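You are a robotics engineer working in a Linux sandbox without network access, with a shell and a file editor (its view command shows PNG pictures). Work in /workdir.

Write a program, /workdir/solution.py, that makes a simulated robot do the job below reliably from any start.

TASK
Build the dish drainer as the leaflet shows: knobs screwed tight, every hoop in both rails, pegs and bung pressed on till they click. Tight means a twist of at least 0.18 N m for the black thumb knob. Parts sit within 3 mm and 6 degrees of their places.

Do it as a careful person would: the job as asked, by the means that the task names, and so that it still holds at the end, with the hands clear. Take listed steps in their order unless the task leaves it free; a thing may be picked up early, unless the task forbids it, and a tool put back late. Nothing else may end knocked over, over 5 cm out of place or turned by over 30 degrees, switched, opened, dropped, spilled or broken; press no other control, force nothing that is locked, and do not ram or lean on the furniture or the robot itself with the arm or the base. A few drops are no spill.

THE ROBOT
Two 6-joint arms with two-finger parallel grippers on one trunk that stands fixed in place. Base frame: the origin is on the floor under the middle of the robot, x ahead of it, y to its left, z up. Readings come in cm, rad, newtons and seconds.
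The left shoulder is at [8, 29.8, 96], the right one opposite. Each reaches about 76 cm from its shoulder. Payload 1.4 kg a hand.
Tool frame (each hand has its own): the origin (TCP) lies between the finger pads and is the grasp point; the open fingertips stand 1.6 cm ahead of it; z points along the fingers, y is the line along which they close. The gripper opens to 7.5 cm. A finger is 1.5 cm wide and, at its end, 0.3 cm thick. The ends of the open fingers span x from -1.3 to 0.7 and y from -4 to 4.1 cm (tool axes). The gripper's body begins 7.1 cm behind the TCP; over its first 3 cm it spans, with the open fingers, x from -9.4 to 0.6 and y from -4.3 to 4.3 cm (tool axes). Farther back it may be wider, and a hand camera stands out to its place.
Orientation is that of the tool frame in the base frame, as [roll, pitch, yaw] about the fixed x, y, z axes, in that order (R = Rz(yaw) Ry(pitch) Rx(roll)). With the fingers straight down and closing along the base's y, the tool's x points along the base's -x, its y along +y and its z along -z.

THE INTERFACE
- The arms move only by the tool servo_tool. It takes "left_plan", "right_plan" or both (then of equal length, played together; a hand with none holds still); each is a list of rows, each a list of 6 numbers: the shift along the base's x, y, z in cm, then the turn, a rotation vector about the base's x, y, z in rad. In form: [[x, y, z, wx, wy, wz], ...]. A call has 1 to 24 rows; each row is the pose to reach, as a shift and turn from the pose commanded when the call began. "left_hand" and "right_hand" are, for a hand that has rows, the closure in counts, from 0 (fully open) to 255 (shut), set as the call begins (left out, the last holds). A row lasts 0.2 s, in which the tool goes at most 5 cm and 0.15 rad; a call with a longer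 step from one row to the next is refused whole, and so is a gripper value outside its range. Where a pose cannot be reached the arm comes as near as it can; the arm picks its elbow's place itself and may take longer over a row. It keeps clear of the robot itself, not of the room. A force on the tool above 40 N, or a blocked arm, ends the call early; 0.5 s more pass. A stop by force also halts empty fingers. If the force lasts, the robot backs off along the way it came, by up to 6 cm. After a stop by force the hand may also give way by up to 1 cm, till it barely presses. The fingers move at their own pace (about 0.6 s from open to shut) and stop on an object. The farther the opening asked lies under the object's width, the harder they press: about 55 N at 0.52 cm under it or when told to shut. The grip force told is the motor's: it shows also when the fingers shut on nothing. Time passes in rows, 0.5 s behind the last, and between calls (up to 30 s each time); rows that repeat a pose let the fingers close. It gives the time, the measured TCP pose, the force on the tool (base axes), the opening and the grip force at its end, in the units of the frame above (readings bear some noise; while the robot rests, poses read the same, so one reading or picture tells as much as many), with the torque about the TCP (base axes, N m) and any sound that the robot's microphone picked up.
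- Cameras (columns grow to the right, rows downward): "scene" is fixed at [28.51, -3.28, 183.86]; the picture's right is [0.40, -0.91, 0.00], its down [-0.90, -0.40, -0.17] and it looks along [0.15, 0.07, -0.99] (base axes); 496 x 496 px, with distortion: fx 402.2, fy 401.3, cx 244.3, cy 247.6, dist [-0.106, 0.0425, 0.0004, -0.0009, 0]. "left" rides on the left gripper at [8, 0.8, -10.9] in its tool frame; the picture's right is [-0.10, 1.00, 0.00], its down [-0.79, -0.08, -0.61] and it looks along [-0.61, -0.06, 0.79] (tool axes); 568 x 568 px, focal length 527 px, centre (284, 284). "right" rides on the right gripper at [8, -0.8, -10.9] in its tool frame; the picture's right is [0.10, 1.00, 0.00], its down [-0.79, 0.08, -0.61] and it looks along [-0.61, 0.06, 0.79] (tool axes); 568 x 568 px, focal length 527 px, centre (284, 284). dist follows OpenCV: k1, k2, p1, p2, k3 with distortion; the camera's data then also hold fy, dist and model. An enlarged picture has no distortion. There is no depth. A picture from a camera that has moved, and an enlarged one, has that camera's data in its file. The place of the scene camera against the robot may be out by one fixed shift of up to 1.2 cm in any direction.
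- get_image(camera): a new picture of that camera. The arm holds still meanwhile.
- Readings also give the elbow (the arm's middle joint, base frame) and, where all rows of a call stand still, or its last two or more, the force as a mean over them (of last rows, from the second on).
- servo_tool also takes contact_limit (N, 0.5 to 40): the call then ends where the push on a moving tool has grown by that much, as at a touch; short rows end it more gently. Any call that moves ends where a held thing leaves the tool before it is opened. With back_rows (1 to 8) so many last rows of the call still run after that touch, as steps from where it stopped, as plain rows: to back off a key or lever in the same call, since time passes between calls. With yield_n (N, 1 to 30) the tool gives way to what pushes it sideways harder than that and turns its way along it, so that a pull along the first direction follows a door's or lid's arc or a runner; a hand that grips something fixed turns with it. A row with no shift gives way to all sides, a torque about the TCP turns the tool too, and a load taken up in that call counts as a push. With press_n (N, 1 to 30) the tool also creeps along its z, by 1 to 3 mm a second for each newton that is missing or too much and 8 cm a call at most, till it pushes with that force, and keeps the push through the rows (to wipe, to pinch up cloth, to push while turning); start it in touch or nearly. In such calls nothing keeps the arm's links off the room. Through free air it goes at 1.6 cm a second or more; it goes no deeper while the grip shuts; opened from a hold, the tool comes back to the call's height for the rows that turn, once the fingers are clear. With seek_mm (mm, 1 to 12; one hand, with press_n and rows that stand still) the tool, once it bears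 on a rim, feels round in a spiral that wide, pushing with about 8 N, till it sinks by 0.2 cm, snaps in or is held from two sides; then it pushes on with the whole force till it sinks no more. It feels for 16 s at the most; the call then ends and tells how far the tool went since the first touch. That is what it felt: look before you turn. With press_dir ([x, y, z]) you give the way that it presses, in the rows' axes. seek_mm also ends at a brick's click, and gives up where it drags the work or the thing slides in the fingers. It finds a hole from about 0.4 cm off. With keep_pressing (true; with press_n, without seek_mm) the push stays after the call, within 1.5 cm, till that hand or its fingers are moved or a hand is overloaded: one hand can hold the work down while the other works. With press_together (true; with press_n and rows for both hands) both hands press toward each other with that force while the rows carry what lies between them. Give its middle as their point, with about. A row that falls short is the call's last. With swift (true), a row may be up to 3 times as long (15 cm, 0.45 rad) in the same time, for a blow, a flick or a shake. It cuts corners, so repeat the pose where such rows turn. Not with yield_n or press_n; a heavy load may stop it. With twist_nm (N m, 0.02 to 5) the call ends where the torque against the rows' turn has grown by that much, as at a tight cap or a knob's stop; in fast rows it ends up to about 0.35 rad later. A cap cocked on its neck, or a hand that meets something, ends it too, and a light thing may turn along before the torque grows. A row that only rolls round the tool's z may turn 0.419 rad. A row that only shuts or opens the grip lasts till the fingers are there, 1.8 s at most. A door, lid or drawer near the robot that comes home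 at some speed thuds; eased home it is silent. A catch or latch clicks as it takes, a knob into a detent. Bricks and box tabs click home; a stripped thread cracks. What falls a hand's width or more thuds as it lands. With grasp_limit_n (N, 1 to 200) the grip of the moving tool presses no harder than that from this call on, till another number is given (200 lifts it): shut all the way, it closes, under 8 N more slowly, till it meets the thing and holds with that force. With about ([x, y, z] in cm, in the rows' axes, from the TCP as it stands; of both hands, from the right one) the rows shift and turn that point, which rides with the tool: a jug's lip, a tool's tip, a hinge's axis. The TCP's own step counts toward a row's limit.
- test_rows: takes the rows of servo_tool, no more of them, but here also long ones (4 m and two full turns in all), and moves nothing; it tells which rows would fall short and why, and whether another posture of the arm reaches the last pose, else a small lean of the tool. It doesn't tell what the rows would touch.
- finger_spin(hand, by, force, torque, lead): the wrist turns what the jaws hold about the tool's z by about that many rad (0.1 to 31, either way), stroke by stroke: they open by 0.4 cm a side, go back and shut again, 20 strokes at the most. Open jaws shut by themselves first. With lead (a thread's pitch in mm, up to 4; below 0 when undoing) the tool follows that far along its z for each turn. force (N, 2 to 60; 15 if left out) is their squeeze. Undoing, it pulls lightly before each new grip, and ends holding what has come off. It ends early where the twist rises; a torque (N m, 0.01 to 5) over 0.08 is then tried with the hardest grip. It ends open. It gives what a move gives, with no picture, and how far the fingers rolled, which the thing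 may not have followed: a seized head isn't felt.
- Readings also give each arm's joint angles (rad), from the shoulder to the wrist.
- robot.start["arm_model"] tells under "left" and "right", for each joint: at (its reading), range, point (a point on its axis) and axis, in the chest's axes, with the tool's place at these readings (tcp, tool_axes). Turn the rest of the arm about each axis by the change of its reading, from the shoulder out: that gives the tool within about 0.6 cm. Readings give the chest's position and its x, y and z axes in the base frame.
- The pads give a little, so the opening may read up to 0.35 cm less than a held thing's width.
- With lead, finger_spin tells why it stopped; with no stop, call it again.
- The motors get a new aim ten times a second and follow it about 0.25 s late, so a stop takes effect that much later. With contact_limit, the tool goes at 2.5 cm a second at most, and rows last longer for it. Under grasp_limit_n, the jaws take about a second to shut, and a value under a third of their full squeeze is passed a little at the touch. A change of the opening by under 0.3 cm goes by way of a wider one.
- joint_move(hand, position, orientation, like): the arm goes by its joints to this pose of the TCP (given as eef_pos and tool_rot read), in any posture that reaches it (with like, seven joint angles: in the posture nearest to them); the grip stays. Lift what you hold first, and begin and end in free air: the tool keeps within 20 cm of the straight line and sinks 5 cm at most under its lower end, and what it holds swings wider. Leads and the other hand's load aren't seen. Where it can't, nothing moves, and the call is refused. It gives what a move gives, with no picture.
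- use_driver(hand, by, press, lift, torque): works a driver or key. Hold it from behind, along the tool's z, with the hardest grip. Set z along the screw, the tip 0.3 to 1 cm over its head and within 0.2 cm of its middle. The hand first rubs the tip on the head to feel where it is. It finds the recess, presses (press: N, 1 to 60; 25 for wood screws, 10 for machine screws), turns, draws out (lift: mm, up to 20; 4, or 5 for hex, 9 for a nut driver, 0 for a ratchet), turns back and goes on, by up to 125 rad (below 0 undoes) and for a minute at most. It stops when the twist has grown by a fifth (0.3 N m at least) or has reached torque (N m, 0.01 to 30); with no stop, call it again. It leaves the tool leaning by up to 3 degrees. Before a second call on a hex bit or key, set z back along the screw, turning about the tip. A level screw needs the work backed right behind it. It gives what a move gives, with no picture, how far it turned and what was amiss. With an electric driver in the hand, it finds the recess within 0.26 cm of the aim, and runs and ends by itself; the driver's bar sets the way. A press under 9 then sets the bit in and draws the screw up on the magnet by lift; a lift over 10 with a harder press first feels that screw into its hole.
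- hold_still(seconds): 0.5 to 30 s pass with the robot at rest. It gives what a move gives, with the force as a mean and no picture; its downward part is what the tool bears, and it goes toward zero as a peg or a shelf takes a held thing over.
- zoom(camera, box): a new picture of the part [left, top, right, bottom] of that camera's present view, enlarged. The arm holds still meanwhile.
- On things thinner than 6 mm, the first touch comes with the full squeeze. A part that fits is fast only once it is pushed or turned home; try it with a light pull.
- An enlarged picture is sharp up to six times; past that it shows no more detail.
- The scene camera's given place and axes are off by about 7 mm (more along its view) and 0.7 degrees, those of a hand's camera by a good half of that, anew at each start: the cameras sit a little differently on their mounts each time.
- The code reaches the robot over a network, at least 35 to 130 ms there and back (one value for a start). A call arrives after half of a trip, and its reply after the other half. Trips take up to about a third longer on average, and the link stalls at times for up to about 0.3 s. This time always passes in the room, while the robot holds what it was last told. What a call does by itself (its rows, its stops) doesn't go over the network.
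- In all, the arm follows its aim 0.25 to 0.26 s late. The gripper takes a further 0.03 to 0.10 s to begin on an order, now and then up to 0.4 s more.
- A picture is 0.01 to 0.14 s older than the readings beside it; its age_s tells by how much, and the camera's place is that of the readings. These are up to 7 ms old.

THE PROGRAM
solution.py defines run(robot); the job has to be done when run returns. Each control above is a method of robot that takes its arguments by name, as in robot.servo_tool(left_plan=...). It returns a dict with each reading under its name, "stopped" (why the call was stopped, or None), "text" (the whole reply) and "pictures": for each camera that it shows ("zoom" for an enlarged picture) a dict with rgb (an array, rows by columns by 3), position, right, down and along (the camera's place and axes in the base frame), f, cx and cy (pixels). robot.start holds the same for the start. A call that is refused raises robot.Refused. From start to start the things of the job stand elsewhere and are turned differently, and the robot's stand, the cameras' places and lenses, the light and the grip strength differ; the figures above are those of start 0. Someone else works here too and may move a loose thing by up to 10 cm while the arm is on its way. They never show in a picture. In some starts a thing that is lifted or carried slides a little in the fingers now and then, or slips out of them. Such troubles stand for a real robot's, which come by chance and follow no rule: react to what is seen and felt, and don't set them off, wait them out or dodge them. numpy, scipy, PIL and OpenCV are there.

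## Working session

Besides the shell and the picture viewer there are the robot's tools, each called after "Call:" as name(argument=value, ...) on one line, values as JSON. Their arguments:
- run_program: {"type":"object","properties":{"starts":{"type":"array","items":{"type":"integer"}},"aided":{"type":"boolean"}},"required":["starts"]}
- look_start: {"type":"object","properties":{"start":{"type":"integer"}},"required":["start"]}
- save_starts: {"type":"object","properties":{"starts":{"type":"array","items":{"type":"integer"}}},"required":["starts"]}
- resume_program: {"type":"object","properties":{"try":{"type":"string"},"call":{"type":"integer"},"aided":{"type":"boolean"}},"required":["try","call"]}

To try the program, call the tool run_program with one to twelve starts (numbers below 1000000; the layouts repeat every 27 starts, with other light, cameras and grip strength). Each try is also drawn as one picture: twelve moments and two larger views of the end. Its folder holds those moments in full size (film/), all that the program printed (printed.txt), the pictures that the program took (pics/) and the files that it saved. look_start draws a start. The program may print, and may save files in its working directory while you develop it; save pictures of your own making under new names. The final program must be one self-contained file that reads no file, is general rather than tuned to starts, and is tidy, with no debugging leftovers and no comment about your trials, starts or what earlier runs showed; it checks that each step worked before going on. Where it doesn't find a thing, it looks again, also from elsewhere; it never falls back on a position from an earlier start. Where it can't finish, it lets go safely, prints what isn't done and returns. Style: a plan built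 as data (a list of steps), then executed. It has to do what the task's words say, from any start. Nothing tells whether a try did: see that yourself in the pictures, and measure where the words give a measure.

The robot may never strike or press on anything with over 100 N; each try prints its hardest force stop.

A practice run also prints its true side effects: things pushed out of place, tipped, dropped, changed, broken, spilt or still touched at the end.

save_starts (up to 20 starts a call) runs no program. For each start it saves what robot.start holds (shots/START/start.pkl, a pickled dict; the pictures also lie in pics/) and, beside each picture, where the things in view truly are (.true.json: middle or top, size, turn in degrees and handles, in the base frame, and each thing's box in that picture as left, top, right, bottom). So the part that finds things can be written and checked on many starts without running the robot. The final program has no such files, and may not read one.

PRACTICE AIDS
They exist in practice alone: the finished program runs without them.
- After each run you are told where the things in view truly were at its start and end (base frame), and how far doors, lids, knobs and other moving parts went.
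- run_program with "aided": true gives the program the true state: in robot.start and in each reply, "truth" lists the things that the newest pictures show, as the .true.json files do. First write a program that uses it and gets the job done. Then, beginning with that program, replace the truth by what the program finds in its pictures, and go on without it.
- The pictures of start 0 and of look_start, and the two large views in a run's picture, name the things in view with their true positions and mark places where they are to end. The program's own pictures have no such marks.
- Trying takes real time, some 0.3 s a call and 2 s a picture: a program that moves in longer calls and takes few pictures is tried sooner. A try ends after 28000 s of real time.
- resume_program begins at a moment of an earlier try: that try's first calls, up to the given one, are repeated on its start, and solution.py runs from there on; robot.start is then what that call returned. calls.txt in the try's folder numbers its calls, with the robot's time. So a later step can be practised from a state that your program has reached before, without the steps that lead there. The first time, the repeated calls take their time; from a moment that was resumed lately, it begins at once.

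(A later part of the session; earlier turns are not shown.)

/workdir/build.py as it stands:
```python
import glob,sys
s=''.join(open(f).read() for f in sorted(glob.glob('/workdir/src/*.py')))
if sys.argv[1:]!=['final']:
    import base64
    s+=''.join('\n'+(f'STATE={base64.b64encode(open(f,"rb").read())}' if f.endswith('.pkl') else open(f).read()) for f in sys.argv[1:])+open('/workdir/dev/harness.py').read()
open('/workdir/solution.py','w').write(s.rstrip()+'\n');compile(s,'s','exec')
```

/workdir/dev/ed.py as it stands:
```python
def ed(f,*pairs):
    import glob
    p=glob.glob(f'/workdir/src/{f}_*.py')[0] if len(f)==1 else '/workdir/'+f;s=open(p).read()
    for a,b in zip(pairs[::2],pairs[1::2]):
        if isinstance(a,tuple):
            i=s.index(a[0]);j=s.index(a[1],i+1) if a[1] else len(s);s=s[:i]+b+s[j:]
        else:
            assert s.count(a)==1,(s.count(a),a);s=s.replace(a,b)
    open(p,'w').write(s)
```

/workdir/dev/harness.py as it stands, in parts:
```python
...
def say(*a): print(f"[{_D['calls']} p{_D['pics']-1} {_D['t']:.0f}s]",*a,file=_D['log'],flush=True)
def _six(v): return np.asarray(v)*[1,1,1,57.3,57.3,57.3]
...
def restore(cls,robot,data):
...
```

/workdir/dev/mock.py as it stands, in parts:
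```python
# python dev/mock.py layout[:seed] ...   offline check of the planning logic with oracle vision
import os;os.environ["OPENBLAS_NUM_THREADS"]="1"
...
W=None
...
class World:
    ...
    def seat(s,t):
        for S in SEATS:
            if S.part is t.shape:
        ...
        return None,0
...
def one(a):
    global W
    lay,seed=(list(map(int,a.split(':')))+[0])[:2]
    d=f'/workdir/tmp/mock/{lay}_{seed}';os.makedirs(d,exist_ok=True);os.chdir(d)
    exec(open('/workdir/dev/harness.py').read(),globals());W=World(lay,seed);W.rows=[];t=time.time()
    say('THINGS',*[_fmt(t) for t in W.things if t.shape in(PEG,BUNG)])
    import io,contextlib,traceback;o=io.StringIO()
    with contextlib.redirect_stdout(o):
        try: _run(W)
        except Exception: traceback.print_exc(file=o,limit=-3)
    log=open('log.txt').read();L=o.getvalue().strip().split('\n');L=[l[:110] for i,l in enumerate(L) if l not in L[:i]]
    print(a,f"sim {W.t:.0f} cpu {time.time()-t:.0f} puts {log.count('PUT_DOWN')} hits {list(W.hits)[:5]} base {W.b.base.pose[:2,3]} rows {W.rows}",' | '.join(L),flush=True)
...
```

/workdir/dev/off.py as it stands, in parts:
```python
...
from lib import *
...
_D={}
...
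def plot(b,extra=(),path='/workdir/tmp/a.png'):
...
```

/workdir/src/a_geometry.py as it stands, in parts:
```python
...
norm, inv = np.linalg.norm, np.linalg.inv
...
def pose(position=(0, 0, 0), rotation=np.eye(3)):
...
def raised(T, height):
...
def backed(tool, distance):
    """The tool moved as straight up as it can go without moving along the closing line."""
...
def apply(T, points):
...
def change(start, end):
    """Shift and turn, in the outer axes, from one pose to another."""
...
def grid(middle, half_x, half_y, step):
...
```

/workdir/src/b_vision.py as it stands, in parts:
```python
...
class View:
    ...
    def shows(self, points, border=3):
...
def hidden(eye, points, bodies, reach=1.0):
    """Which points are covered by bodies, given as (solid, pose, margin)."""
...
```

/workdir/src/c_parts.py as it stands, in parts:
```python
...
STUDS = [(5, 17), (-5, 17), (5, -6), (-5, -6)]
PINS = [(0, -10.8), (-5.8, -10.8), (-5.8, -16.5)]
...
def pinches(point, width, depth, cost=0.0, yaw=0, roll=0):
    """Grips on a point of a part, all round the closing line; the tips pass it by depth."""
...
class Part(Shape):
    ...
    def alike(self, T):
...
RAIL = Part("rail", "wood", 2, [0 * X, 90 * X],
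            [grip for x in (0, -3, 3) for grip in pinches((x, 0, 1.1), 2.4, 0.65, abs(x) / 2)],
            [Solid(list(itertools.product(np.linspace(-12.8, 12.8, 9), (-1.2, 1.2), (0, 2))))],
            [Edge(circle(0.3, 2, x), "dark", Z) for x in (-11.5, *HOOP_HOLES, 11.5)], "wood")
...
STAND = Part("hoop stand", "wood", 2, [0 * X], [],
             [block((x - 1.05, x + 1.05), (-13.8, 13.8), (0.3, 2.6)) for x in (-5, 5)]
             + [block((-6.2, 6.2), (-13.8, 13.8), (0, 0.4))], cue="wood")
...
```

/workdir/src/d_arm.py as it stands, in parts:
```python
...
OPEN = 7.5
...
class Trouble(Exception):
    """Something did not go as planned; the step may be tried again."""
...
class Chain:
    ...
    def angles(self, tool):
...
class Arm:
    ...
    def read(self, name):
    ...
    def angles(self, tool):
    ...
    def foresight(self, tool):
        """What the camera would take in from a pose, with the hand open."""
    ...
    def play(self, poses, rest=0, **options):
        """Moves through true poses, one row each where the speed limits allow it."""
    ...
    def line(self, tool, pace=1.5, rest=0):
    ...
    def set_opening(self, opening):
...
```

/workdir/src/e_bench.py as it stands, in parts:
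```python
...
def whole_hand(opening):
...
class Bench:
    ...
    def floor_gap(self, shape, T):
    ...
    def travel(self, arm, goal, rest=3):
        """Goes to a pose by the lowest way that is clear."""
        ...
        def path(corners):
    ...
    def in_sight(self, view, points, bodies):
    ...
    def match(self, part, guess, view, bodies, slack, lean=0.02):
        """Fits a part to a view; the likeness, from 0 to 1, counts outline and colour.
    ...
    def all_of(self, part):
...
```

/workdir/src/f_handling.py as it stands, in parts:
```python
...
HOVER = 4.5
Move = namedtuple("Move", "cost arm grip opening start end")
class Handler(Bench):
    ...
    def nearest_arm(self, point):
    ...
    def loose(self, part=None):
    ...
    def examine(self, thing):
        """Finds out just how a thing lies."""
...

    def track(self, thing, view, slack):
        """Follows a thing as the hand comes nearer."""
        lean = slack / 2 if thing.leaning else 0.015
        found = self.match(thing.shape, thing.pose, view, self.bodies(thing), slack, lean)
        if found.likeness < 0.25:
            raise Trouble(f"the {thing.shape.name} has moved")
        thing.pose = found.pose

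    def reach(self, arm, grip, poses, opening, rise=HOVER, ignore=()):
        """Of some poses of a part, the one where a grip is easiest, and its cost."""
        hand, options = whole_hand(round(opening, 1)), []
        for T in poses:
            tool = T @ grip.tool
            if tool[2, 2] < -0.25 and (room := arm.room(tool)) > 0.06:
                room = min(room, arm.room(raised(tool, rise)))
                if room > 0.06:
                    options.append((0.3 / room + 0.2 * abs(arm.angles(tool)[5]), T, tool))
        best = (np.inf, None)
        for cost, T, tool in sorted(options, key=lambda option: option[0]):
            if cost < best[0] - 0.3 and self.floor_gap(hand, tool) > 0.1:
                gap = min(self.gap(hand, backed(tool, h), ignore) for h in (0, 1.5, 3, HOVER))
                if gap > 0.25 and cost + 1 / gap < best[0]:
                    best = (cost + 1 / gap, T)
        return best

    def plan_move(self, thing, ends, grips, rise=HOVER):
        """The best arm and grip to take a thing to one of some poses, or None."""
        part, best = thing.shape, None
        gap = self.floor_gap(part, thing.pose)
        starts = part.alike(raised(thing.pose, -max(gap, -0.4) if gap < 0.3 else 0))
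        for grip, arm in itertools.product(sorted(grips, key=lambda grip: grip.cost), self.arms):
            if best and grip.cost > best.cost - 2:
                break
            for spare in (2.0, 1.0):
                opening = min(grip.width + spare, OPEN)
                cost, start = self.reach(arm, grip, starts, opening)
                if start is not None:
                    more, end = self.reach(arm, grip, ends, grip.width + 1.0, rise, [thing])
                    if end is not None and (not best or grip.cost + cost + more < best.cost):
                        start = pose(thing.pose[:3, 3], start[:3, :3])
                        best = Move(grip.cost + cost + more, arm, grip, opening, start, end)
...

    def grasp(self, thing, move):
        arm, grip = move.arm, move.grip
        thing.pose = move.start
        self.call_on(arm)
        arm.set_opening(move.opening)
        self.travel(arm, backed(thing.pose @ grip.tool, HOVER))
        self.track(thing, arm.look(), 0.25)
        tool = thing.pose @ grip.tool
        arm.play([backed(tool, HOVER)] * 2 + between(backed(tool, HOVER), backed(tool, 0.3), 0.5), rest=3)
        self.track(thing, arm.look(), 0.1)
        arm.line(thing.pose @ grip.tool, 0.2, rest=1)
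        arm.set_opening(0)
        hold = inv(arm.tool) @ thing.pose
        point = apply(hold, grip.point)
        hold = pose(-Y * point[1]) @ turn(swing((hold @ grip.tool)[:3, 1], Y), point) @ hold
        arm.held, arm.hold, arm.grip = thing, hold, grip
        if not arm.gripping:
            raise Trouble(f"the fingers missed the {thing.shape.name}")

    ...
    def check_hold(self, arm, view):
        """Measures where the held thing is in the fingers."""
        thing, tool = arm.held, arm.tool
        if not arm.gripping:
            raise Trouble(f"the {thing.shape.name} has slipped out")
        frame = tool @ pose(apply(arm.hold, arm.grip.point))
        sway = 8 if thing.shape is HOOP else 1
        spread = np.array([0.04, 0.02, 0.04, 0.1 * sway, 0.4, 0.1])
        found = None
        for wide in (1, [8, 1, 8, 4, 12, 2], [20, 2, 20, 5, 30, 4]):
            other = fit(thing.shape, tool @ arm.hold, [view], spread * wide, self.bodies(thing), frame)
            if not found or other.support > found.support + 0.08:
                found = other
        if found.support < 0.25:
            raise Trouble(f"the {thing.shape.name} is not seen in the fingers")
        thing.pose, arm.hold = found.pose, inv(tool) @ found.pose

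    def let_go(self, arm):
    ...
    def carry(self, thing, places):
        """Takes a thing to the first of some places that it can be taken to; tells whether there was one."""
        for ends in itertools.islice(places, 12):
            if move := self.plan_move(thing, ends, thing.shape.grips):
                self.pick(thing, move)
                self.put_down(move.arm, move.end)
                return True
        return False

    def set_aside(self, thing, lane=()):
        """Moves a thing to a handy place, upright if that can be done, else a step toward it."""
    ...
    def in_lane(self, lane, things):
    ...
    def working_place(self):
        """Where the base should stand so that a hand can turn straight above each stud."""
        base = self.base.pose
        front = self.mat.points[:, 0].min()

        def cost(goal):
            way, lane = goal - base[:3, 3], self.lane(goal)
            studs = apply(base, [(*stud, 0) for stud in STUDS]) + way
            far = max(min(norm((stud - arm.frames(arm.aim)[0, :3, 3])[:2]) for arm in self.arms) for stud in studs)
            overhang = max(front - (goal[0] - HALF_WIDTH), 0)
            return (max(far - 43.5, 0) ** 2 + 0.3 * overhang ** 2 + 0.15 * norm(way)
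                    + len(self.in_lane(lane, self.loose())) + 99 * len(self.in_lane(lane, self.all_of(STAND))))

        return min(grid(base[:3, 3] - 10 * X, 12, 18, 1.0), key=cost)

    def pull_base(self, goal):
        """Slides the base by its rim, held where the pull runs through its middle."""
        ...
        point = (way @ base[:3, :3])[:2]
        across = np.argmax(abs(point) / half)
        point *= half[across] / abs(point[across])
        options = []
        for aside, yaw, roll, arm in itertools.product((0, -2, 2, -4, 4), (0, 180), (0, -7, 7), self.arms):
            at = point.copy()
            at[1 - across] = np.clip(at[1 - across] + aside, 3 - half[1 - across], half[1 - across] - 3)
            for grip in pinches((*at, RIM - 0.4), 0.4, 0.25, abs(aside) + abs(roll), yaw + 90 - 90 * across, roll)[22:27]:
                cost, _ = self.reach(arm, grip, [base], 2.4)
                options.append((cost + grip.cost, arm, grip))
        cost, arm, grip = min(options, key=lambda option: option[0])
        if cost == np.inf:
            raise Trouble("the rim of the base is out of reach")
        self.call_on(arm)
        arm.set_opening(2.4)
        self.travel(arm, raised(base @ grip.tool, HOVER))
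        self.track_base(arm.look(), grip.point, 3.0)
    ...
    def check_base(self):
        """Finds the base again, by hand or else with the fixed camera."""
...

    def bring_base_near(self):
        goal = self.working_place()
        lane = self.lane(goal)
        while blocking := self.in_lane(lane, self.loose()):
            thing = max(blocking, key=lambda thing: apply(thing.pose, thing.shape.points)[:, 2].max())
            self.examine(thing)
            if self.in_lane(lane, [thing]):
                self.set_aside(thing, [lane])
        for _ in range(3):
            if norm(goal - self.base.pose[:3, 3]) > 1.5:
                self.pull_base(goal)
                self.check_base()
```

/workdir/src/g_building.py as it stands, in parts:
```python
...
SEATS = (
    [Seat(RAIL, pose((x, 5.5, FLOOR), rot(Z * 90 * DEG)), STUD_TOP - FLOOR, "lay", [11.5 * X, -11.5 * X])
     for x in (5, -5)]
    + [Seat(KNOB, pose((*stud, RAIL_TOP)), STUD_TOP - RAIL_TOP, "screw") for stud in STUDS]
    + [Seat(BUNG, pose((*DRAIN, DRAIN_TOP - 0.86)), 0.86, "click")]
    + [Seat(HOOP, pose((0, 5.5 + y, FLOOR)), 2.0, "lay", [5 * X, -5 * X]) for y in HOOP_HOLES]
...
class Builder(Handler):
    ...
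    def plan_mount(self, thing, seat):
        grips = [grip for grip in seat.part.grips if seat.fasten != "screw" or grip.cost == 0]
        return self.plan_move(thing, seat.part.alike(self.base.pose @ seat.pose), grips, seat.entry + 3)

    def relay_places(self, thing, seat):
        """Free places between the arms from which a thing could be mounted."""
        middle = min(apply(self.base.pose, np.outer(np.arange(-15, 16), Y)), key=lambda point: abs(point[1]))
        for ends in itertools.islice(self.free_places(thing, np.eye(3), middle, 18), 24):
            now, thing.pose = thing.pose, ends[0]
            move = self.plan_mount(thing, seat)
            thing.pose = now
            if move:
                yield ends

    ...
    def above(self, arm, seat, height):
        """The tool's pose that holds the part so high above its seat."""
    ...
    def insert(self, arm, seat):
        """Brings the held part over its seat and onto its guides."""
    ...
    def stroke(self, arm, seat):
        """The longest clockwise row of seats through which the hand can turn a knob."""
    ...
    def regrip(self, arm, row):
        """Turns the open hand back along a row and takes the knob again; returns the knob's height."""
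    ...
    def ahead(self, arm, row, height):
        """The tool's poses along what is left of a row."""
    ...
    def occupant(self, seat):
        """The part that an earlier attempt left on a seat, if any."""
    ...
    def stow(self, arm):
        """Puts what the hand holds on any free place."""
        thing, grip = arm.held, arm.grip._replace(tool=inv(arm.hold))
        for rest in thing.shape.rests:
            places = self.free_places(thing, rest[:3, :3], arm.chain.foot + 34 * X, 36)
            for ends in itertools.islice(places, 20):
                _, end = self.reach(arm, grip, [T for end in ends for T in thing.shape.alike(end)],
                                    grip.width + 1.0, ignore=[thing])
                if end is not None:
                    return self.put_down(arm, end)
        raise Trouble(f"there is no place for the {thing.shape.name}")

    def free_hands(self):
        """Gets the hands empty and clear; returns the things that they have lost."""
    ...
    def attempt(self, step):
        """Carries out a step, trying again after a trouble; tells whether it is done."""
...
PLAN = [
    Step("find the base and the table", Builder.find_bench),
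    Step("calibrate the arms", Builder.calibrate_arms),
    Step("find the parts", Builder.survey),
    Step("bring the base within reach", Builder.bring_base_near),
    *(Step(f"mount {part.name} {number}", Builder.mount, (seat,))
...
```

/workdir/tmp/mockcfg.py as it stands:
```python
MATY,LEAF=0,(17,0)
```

```bash
cd /workdir && f(){ grep -v "fit#" tmp/mock/$1/log.txt | sed -n "/===== $2/,\$p" | head -$3 | tr -s ' '| cut -c1-190; }; f 9_0 "mount knob 2" 32; f 2_0 "mount knob 2" 14;  f 5_0 "mount divider" 12; grep "check_hold divider" tmp/mock/5_0/log.txt | head -12 | cut -c1-80
```

```text
[220 p52 465s] ===== mount knob 2
[220 p52 465s] EXAMINE knob@[ 27.1 -41.4 74. ] T0
[225 p53 478s] GRASP knob@[ 27.1 -41.4 74. ] T0 move(right c=5.0 g=0.00 z0=[-0. -0. -1.] to [32.06 12.55 77.32] x1=[-0.7 0.71 -0. ])
[237 p56 507s] sight [0. 0. 4.1] hold [-0. 0. -0. 0. 0. 0.] F [0 0 0] 0 
[239 p57 510s] sight [0. 0. 1.8] hold [-0. 0. -0. 0. 0. 0.] F [0 0 0] 0 
[240 p57 513s] ready [0. 0. 1.4]
[241 p57 515s] enter True [0. 0. 0.3] hold [-0. 0. -0. 0. 0. 0.] F [0 0 0] 0 
[241 p57 515s] ROW 7
[241 p57 515s] LET_GO right
[244 p58 519s] INSPECT knob@[32.06 12.55 79.12] T0 v58
[244 p58 519s] -> 0.00
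[244 p58 519s] ===== mount knob 3
[244 p58 519s] EXAMINE knob@[ 44.5 -34.5 74.5] T0
[248 p59 527s] GRASP knob@[ 44.5 -34.5 74.7] T0 move(right c=3.9 g=0.00 z0=[-0. 0. -1.] to [ 41.8 -10.56 77.32] x1=[-0.01 -1. -0. ])
[254 p61 541s] TROUBLE in grasp the knob has moved
[254 p61 541s] RECOVER
[257 p61 547s] CHECK_BASE
[262 p62 556s] EXAMINE knob@[ 44.5 -34.5 74.7] T0
[264 p63 561s] GRASP knob@[ 44.5 -34.5 74.7] T0 move(right c=3.9 g=0.00 z0=[-0. 0. -1.] to [ 41.8 -10.56 77.32] x1=[-0.01 -1. -0. ])
[269 p65 573s] TROUBLE in grasp the knob has moved
[269 p65 573s] RECOVER
[272 p65 579s] CHECK_BASE
[277 p66 588s] EXAMINE knob@[ 44.5 -34.5 74.7] T0
[279 p67 593s] GRASP knob@[ 44.5 -34.5 74.7] T0 move(right c=3.9 g=0.00 z0=[-0. 0. -1.] to [ 41.8 -10.56 77.32] x1=[-0.01 -1. -0. ])
[285 p69 606s] TROUBLE in grasp the knob has moved
[285 p69 606s] RECOVER
[288 p69 612s] CHECK_BASE
[292 p70 621s] EXAMINE knob@[ 44.5 -34.5 74.7] T0
[294 p71 625s] GRASP knob@[ 44.5 -34.5 74.7] T0 move(right c=3.9 g=0.00 z0=[-0. 0. -1.] to [ 41.8 -10.56 77.32] x1=[-0.01 -1. -0. ])
[299 p73 637s] TROUBLE in grasp the knob has moved
[299 p73 637s] RECOVER
[302 p73 643s] CHECK_BASE
[219 p54 442s] ===== mount knob 2
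[219 p54 442s] EXAMINE knob@[ 50.49 -29.99 74.5 ] T0
[222 p55 452s] GRASP knob@[ 50.49 -29.99 74.7 ] T0 move(right c=8.1 g=0.00 z0=[-0. 0. -1.] to [38.17 12. 77.32] x1=[-0.5 0.87 -0. ])
[230 p57 469s] RECOVER
[231 p57 470s] STOW right
[231 p57 470s] PUT_DOWN right [ 42.99 -28.49 74.7 ]
[234 p58 478s] LET_GO right
[236 p58 481s] CHECK_BASE
[240 p59 488s] EXAMINE knob@[ 42.99 -28.49 74.5 ] T0
[243 p60 496s] GRASP knob@[ 42.99 -28.49 74.7 ] T0 move(right c=7.9 g=0.00 z0=[-0. 0. -1.] to [38.17 12. 77.32] x1=[-0.5 0.87 -0. ])
[252 p62 515s] RECOVER
[253 p62 517s] STOW right
[253 p62 517s] PUT_DOWN right [ 42.99 -28.49 74.7 ]
[256 p63 524s] LET_GO right
[517 p137 1052s] ===== mount divider 1
[517 p137 1052s] EXAMINE divider@[ 56.7 -38.6 74.7] T0
[520 p138 1057s] GRASP divider@[ 56.7 -38.6 74.7] T0 move(right c=6.4 g=0.75 z0=[ 0.36 0.14 -0.92] to [ 40.28 -13.87 75.52] x1=[-0.92 0. -0.38])
[530 p141 1076s] sight [ 0. 0. 10.8] hold [ 0. -0. 0. 0. 0. 0.] F [0 0 0] 0 
[532 p142 1080s] sight [0. 0. 8.5] hold [-0. -0. 0. 0. 0. 0.] F [0 0 0] 0 
[533 p142 1082s] ready [0. 0. 8.1]
[534 p142 1084s] enter True [0. 0. 7.] hold [-0. -0. 0. 0. 0. 0.] F [0 0 0] 0 
[537 p143 1091s] RECOVER
[544 p143 1104s] CHECK_BASE
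[548 p144 1111s] INSPECT divider@[ 40.28 -13.87 84.02] T0 
[550 p145 1115s] -> 0.00
[550 p145 1115s] GRASP divider@[ 40.28 -13.87 75.52] T0 move(right c=8.3 g=0.00 z0=[ 0. -0. -1.] to [ 40.28 -13.87 75.52] x1=[-0. -1. -0.])
[530 p141 1076s]   fit#344 check_hold divider s=0.85 n=99 at [ 40.28 -13.87  86.
[530 p141 1076s]   fit#345 check_hold divider s=0.85 n=99 at [ 40.28 -13.87  86.
[530 p141 1076s]   fit#346 check_hold divider s=0.85 n=99 at [ 40.28 -13.87  86.
[532 p142 1080s]   fit#348 check_hold divider s=0.85 n=99 at [ 40.28 -13.87  84.
[532 p142 1080s]   fit#349 check_hold divider s=0.85 n=99 at [ 40.28 -13.87  84.
[532 p142 1080s]   fit#350 check_hold divider s=0.85 n=99 at [ 40.28 -13.87  84.
[537 p143 1091s]   fit#352 check_hold divider s=0.00 n=8 at [ 40.28 -13.87  75.5
[537 p143 1091s]   fit#353 check_hold divider s=0.00 n=8 at [ 40.28 -13.87  75.5
[537 p143 1091s]   fit#354 check_hold divider s=0.00 n=8 at [ 40.28 -13.87  75.5
[560 p148 1136s]   fit#361 check_hold divider s=0.00 n=9 at [ 40.28 -13.87  75.5
[560 p148 1136s]   fit#362 check_hold divider s=0.00 n=9 at [ 40.28 -13.87  75.5
[560 p148 1136s]   fit#363 check_hold divider s=0.00 n=9 at [ 40.28 -13.87  75.5
```

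```bash
cd /workdir && cat > tmp/e.py <<'E'
import sys;sys.path.insert(0,'/workdir/dev')
from ed import ed
ed('f',('    def track(','    def grasp('),'''    def track(self, thing, view, slack):
        """Follows a thing as the hand comes nearer."""
        lean, bodies = slack / 2 if thing.leaning else 0.015, self.bodies(thing)
        found = self.match(thing.shape, thing.pose, view, bodies, slack, lean)
        if found.likeness > 0.25:
            thing.pose = found.pose
        elif self.in_sight(view, apply(thing.pose, thing.shape.inner), bodies).mean() > 0.3 and not thing.mounted:
            raise Trouble(f"the {thing.shape.name} has moved")

    def reach(self, arm, thing, grip, poses, opening, rise=HOVER, ignore=()):
        """Of some poses of a thing, the one where a grip is easiest, and its cost."""
        hand, options = whole_hand(round(opening, 1)), []
        for T in poses:
            tool = T @ grip.tool
            if tool[2, 2] < -0.25 and (room := arm.room(tool)) > 0.06:
                room = min(room, arm.room(raised(tool, rise)))
                if room > 0.06:
                    options.append((0.3 / room + 0.2 * abs(arm.angles(tool)[5]), T, tool))
        best = (np.inf, None)
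        for cost, T, tool in sorted(options, key=lambda option: option[0]):
            if cost < best[0] - 0.3 and self.floor_gap(hand, tool) > 0.1:
                gap = min(self.gap(hand, backed(tool, h), ignore) for h in (0, 1.5, 3, HOVER))
                if gap > 0.25:
                    sights = apply(T, [grip.point, grip.point * [1, 1, 0.2]])
                    cost += 1 / gap + 2 * hidden((tool @ arm.mount)[:3, 3], sights, self.bodies(thing, self.base)).sum()
                    best = min(best, (cost, T), key=lambda option: option[0])
        return best

    def plan_move(self, thing, ends, grips, arms, rise=HOVER):
        """The best of some grips and arms to take a thing to one of some poses, or None."""
        part, best = thing.shape, None
        gap = self.floor_gap(part, thing.pose)
        starts = part.alike(raised(thing.pose, -max(gap, -0.4) if gap < 0.3 else 0))
        for grip, arm in itertools.product(sorted(grips, key=lambda grip: grip.cost), arms):
            if best and grip.cost > best.cost - 2:
                break
            for spare in (2.0, 1.0):
                opening = min(grip.width + spare, OPEN)
                cost, start = self.reach(arm, thing, grip, starts, opening)
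                if start is not None:
                    more, end = self.reach(arm, thing, grip, ends, grip.width + 1.0, rise, [thing])
                    if end is not None and (not best or grip.cost + cost + more < best.cost):
                        start = pose(thing.pose[:3, 3], start[:3, :3])
                        best = Move(grip.cost + cost + more, arm, grip, opening, start, end)
                    break
        return best

''','''            if not found or other.support > found.support + 0.08:
                found = other
        if found.support < 0.25:
''','''            if not found or other.support > found.support + 0.06 + 5 / (found.count + 1):
                found = other
        if found.support < 0.25 and found.count > 30:
''','self.plan_move(thing, ends, thing.shape.grips)','self.plan_move(thing, ends, thing.shape.grips, self.arms)',
'self.reach(arm, grip, [base], 2.4)','self.reach(arm, self.base, grip, [base], 2.4)')
ed('g','''        grips = [grip for grip in seat.part.grips if seat.fasten != "screw" or grip.cost == 0]
        return self.plan_move(thing, seat.part.alike(self.base.pose @ seat.pose), grips, seat.entry + 3)
''','''        place, grips, arms = self.base.pose @ seat.pose, seat.part.grips, self.arms
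        if seat.fasten == "screw":
            grips, arms = [grip for grip in grips if grip.cost == 0], [self.nearest_arm(place[:3, 3])]
        return self.plan_move(thing, seat.part.alike(place), grips, arms, seat.entry + 3)
''','self.reach(arm, grip, [T for end','self.reach(arm, thing, grip, [T for end')
ed('dev/mock.py','''    log=open('log.txt')''','''    _o=open('/workdir/dev/off.py').read();exec(_o[_o.index('def plot'):],globals());plot(W.b,path=d+'/end.png')
    log=open('log.txt')''','''L=[l[:110] for''','''L=[l[:110].split(',')[0] for''')
E
python tmp/e.py; timeout 570 python dev/mock.py 0 2  2>&1 | cut -c1-600; python dev/mont.py tmp/a.png 1 780 tmp/mock/{0_0,2_0}/end.png 2>&1 | tail -1; cat dev/mont.py
```

```text
0 sim 173 cpu 43 puts 3 hits [] base [57. 11.] rows [] bring the base within reach: the rail cannot be gripped where it lies | Not done: bring the base within reach
2 sim 1242 cpu 89 puts 10 hits [] base [43.11 -5.02] rows [30, 30, 30, 30] bring the base within reach: the right arm was stopped: out of reach | mount cup 1: the base has moved | mount divider 1: the base has moved | The dish drainer is built.
import sys
from PIL import Image, ImageDraw
def mont(files,out,cols=2,size=None):
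    import os
    if os.path.exists(out): os.remove(out)
    ims=[Image.open(f).convert('RGB') for f in files]
    if size: ims=[i.resize((size,int(size*i.height/i.width)),Image.LANCZOS) for i in ims]
    w=max(i.width for i in ims);h=max(i.height for i in ims)
    rows=(len(ims)+cols-1)//cols
    M=Image.new('RGB',(w*cols,h*rows))
    for k,i in enumerate(ims):
        M.paste(i,(w*(k%cols),h*(k//cols)))
        ImageDraw.Draw(M).text((w*(k%cols)+3,h*(k//cols)+3),'/'.join(files[k].split('/')[-3:]),fill=(255,0,0))
    M.save(out)
if __name__=='__main__':
    mont(sys.argv[4:],sys.argv[1],int(sys.argv[2]),int(sys.argv[3]) or None)
```

View /workdir/tmp/a.png

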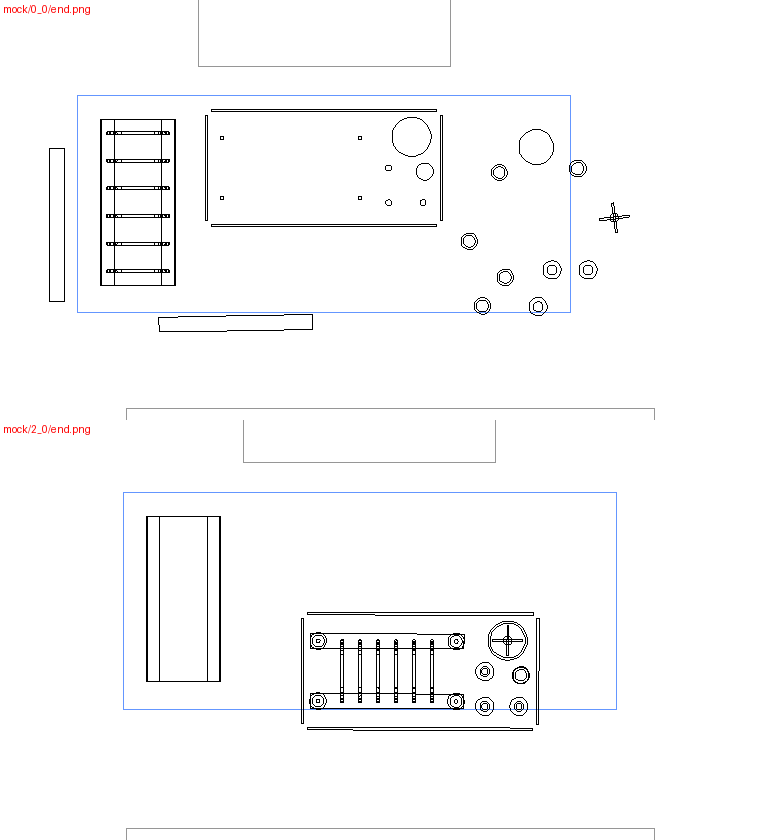

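```bash
cd /workdir && f(){ grep -v "fit#[0-9]* \(match\|<list\|check_hold\)" tmp/mock/$1/log.txt | sed -n "/$2/,\$p" | head -$3 | tr -s ' '| cut -c1-190; }; f 2_0 "PULL_BASE" 12; f 2_0 "== mount cup" 24
```

```text
[102 p26 206s] PULL_BASE [41.9 -5.6 74.7]
[106 p27 214s] fit#53 track_base Assembly s=0.85 n=86 at [60.9 3.4 74.7] d=[-0. 0. -0. 0. 0. 0.]
[114 p27 233s] CHECK_BASE
[117 p28 238s] fit#54 refind_base Assembly s=0.85 n=401 at [39.38 -7.12 74.7 ] d=[0. 0. 0. 0. 0. 0.]
[117 p28 238s] PULL_BASE [41.9 -5.6 74.7]
[120 p29 245s] fit#55 track_base Assembly s=0.85 n=56 at [39.38 -7.12 74.7 ] d=[ 0. 0. -0. 0. 0. 0.]
[124 p29 253s] REPLY servo_tool False ['falls short']
[124 p29 253s] TROUBLE in pull_base the right arm was stopped: out of reach
[124 p29 253s] RECOVER
[127 p29 257s] CHECK_BASE
[131 p30 264s] fit#56 refind_base Assembly s=0.85 n=425 at [43.11 -5.02 74.7 ] d=[0. 0. 0. 0. 0. 0.]
[131 p30 264s] ===== mount rail 1
[467 p124 931s] ===== mount cup 1
[467 p124 931s] EXAMINE cup@[ 74.46 -26.73 75.21] T12
[471 p125 943s] GRASP cup@[ 74.46 -26.73 75.21] T12 move(right c=6.1 g=2.00 z0=[ 0.79 -0.47 -0.4 ] to [ 48.24 -19.63 75.32] x1=[-0.5 0. -0.87])
[481 p128 963s] fit#315 track_base Assembly s=0.00 n=0 at [43.11 -5.02 74.7 ] d=[ 0. -0. -0. 0. 0. 0.]
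[481 p128 963s] fit#316 track_base Assembly s=0.00 n=0 at [43.11 -5.02 74.7 ] d=[ 0. -0. -0. 0. 0. 0.]
[481 p128 963s] RECOVER
[482 p128 966s] STOW right
[482 p128 966s] PUT_DOWN right [ 45.99 -29.99 74.7 ]
[485 p129 975s] LET_GO right
[487 p129 978s] CHECK_BASE
[492 p130 988s] fit#320 refind_base Assembly s=0.85 n=325 at [43.11 -5.02 74.7 ] d=[0. 0. 0. 0. 0. 0.]
[492 p130 988s] EXAMINE cup@[ 45.99 -29.99 74.5 ] T0
[494 p131 994s] GRASP cup@[ 45.99 -29.99 74.7 ] T0 move(right c=2.8 g=0.50 z0=[ 0.26 -0. -0.97] to [ 48.24 -19.63 75.32] x1=[-0.93 -0.25 -0.26])
[504 p134 1012s] fit#329 track_base Assembly s=0.85 n=94 at [43.11 -5.02 74.7 ] d=[ 0. -0. -0. 0. 0. 0.]
[504 p134 1012s] sight [0. 0. 4.2] hold [-0. 0. 0. 0. 0. 0.] F [0 0 0] 0 
[506 p135 1015s] fit#333 track_base Assembly s=0.85 n=126 at [43.11 -5.02 74.7 ] d=[ 0. -0. -0. 0. 0. 0.]
[506 p135 1015s] sight [0. 0. 1.9] hold [-0. 0. 0. 0. 0. 0.] F [0 0 0] 0 
[507 p135 1018s] ready [0. 0. 1.5]
[508 p135 1019s] enter True [0. 0. 0.4] hold [-0. 0. 0. 0. 0. 0.] F [0 0 0] 0 
[511 p136 1022s] fit#337 track_base Assembly s=0.85 n=124 at [43.11 -5.02 74.7 ] d=[ 0. -0. -0. 0. 0. 0.]
[511 p136 1022s] sight [ 0. 0. -0.] hold [-0. 0. 0. 0. 0. 0.] F [0 0 0] 0 
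[511 p136 1022s] LET_GO right
[514 p137 1027s] INSPECT cup@[ 48.24 -19.63 75.32] T0 v137
[514 p137 1027s] fit#338 track_base Assembly s=0.85 n=71 at [43.11 -5.02 74.7 ] d=[ 0. -0. -0. 0. 0. 0.]
```

```bash
cd /workdir && cat > tmp/e.py <<'E'
import sys;sys.path.insert(0,'/workdir/dev')
from ed import ed
ed('c','''            [grip for x in (0, -3, 3) for grip in pinches((x, 0, 1.1), 2.4, 0.65, abs(x) / 2)],
''','''            [grip for x in (0, -3, 3) for z, cost in ((1.1, 0), (1.6, 2))
             for grip in pinches((x, 0, z), 2.4, 0.65, cost + abs(x) / 2)],
''')
ed('g',('        place, grips, arms =','    def relay_places'),'''        """A move that takes a thing to a seat with the seat in the camera's view, or None."""
        place = self.base.pose @ seat.pose
        arm, arms = self.nearest_arm(place[:3, 3]), self.arms
        grips = [grip for grip in seat.part.grips if arm.foresight(grip.tool).shows(np.zeros(3), 30)]
        if seat.fasten == "screw":
            grips, arms = [grip for grip in grips if grip.cost == 0], [arm]
        return self.plan_move(thing, seat.part.alike(place), grips, arms, seat.entry + 3)

''')
ed('f',('            overhang = max(front','        return min(grid('),'''            overhang = front + 0.5 - (apply(base, [(*post, 0) for post in STUDS + PINS]) + way)[:, 0].min()
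            return (0.3 * max(far - 43.5, 0) ** 2 + 2 * max(overhang, 0) ** 2 + 0.2 * max(overhang + 3, 0)
                    + 0.15 * norm(way) + len(self.in_lane(lane, self.loose()))
                    + 99 * len(self.in_lane(lane, self.all_of(STAND))))

''',('    def bring_base_near',''),'''    def bring_base_near(self):
        for enough in (1.0, 1.5, 2.5):
            goal = self.working_place()
            if norm(goal - self.base.pose[:3, 3]) < enough:
                return
            lane = self.lane(goal)
            while blocking := self.in_lane(lane, self.loose()):
                thing = max(blocking, key=lambda thing: apply(thing.pose, thing.shape.points)[:, 2].max())
                self.examine(thing)
                if self.in_lane(lane, [thing]):
                    self.set_aside(thing, [lane])
            self.pull_base(goal)
            self.check_base()


''')
E
python tmp/e.py; echo "STIFFNESS=STIFFNESS*1e3" >> tmp/mockcfg.py
cat > exp/x9.py <<'E'
LIMIT=900
def run(robot):
    b=restore(Builder,robot,STATE)
    S={s.name:s for s in PLAN}
    for n in('peg 1','cup 1','divider 1','peg 3','knob 3','knob 1'):
        if not b.attempt(S['mount '+n]): b.free_hands()
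    # how much can a knob take
    seat=SEATS[2];thing=b.occupant(seat);m=b.plan_mount(thing,seat);b.grasp(thing,m);arm=m.arm;row=b.stroke(arm,seat)
    arm.set_opening(5);b.travel(arm,b.above(arm,row[-1],3));arm.line(b.above(arm,row[-1],.4));b.regrip(arm,row);b.link.heard=''
    for tool in b.ahead(arm,row,.4)[:16]:
        arm.play([tool],rest=2);say('over',arm.read('torque'),arm.read('contact_force'),_six(change(arm.order,arm.reading)),arm.opening,b.link.heard)
    b.let_go(arm)
E
python build.py exp/x9.py runs/014_start9/cp_326.pkl
nohup python dev/mock.py $(seq 0 16) > tmp/mock.out 2>&1 &
```

```text
(no output)
```

Call:
resume_program(try="014_start9", call=326, aided=true)

```text
start 9: the program ran to its end; ended at 1531 s after 345 calls; force stops 0; side effects: drainer knob3 is still touched; picture: runs/023_start9/film.png
truly, at the start (base frame, cm): drainer base middle [51.9, 4.3, 76.5], turned -90.0 degrees; beech rail middle [31.4, 9.3, 75.7], turned -90.0 degrees; beech rail middle [37.4, 9.3, 75.7], turned -90.0 degrees; wire hoop middle [34.8, 35.3, 80.2], turned -90.0 degrees; wire hoop middle [39.4, 35.3, 80.2], turned -90.0 degrees; wire hoop middle [44.0, 35.3, 80.2], turned -90.0 degrees; wire hoop middle [48.6, 35.3, 80.2], turned -90.0 degrees; wire hoop middle [53.2, 35.3, 80.2], turned -90.0 degrees; wire hoop middle [57.8, 35.3, 80.2], turned -90.0 degrees; cutlery cup middle [42.2, -28.4, 78.7], turned -179.0 degrees; cutlery divider middle [56.3, -33.9, 79.6], turned -48.0 degrees; black thumb knob middle [27.1, -41.4, 74.9], turned 160.0 degrees; black thumb knob middle [44.6, -48.1, 74.9], turned -126.0 degrees; black thumb knob middle [28.8, -17.3, 75.6], turned -133.0 degrees; black thumb knob middle [38.9, -20.8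, 75.6], turned 5.0 degrees; glass peg middle [33.9, -11.0, 79.4], turned 144.0 degrees
truly, at the end (base frame, cm): drainer base middle [41.7, 2.1, 76.5], turned -97.0 degrees; beech rail middle [37.4, 8.2, 76.3], turned -97.0 degrees; beech rail middle [47.3, 7.0, 76.3], turned -97.0 degrees; wire hoop middle [39.4, 35.3, 80.2], turned -90.0 degrees; wire hoop middle [44.0, 35.3, 80.2], turned -90.0 degrees; wire hoop middle [48.6, 35.3, 80.2], turned -90.0 degrees; wire hoop middle [53.2, 35.3, 80.2], turned -90.0 degrees; wire hoop middle [57.8, 35.3, 80.2], turned -90.0 degrees; cutlery cup middle [45.2, -13.0, 79.3], turned 174.0 degrees; cutlery divider middle [45.1, -13.1, 80.6], turned -6.0 degrees; black thumb knob middle [46.0, -4.4, 78.2], turned -32.0 degrees; black thumb knob middle [44.6, -48.1, 74.9], turned -126.0 degrees; black thumb knob middle [35.5, -28.1, 75.6], turned -41.0 degrees; black thumb knob middle [48.7, 18.4, 78.2], turned 122.0 degrees; glass peg middle [40.5, -8.6, 80.0], turned 120.0 degrees; glass peg middle [63.3, -28.6, 79.4], turned -106.0 degrees
Traceback (most recent call last):
  File "solution.py", line 2005, in run
    try: _run(robot)
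         ~~~~^^^^^^^
  File "solution.py", line 1907, in run
    arm.play([tool],rest=2);say('over',arm.read('torque'),arm.read('contact_force'),_six(change(arm.order,arm.reading)),arm.opening,b.link.heard)
    ~~~~~~~~^^^^^^^^^^^^^^^
  File "solution.py", line 1979, in _p
    r=_play(self,*a,**k)
  File "solution.py", line 836, in play
    raise Trouble(f"the {self.side} arm was stopped: {reply['stopped'] or 'out of reach'}")
<run_path>.Trouble: the left arm was stopped: stopped in row 3 (left hand): the held thing left the tool; the commanded pose is now the measured one
calls 671 pics 74 sim 1530.5 real 759 cpu 25
```

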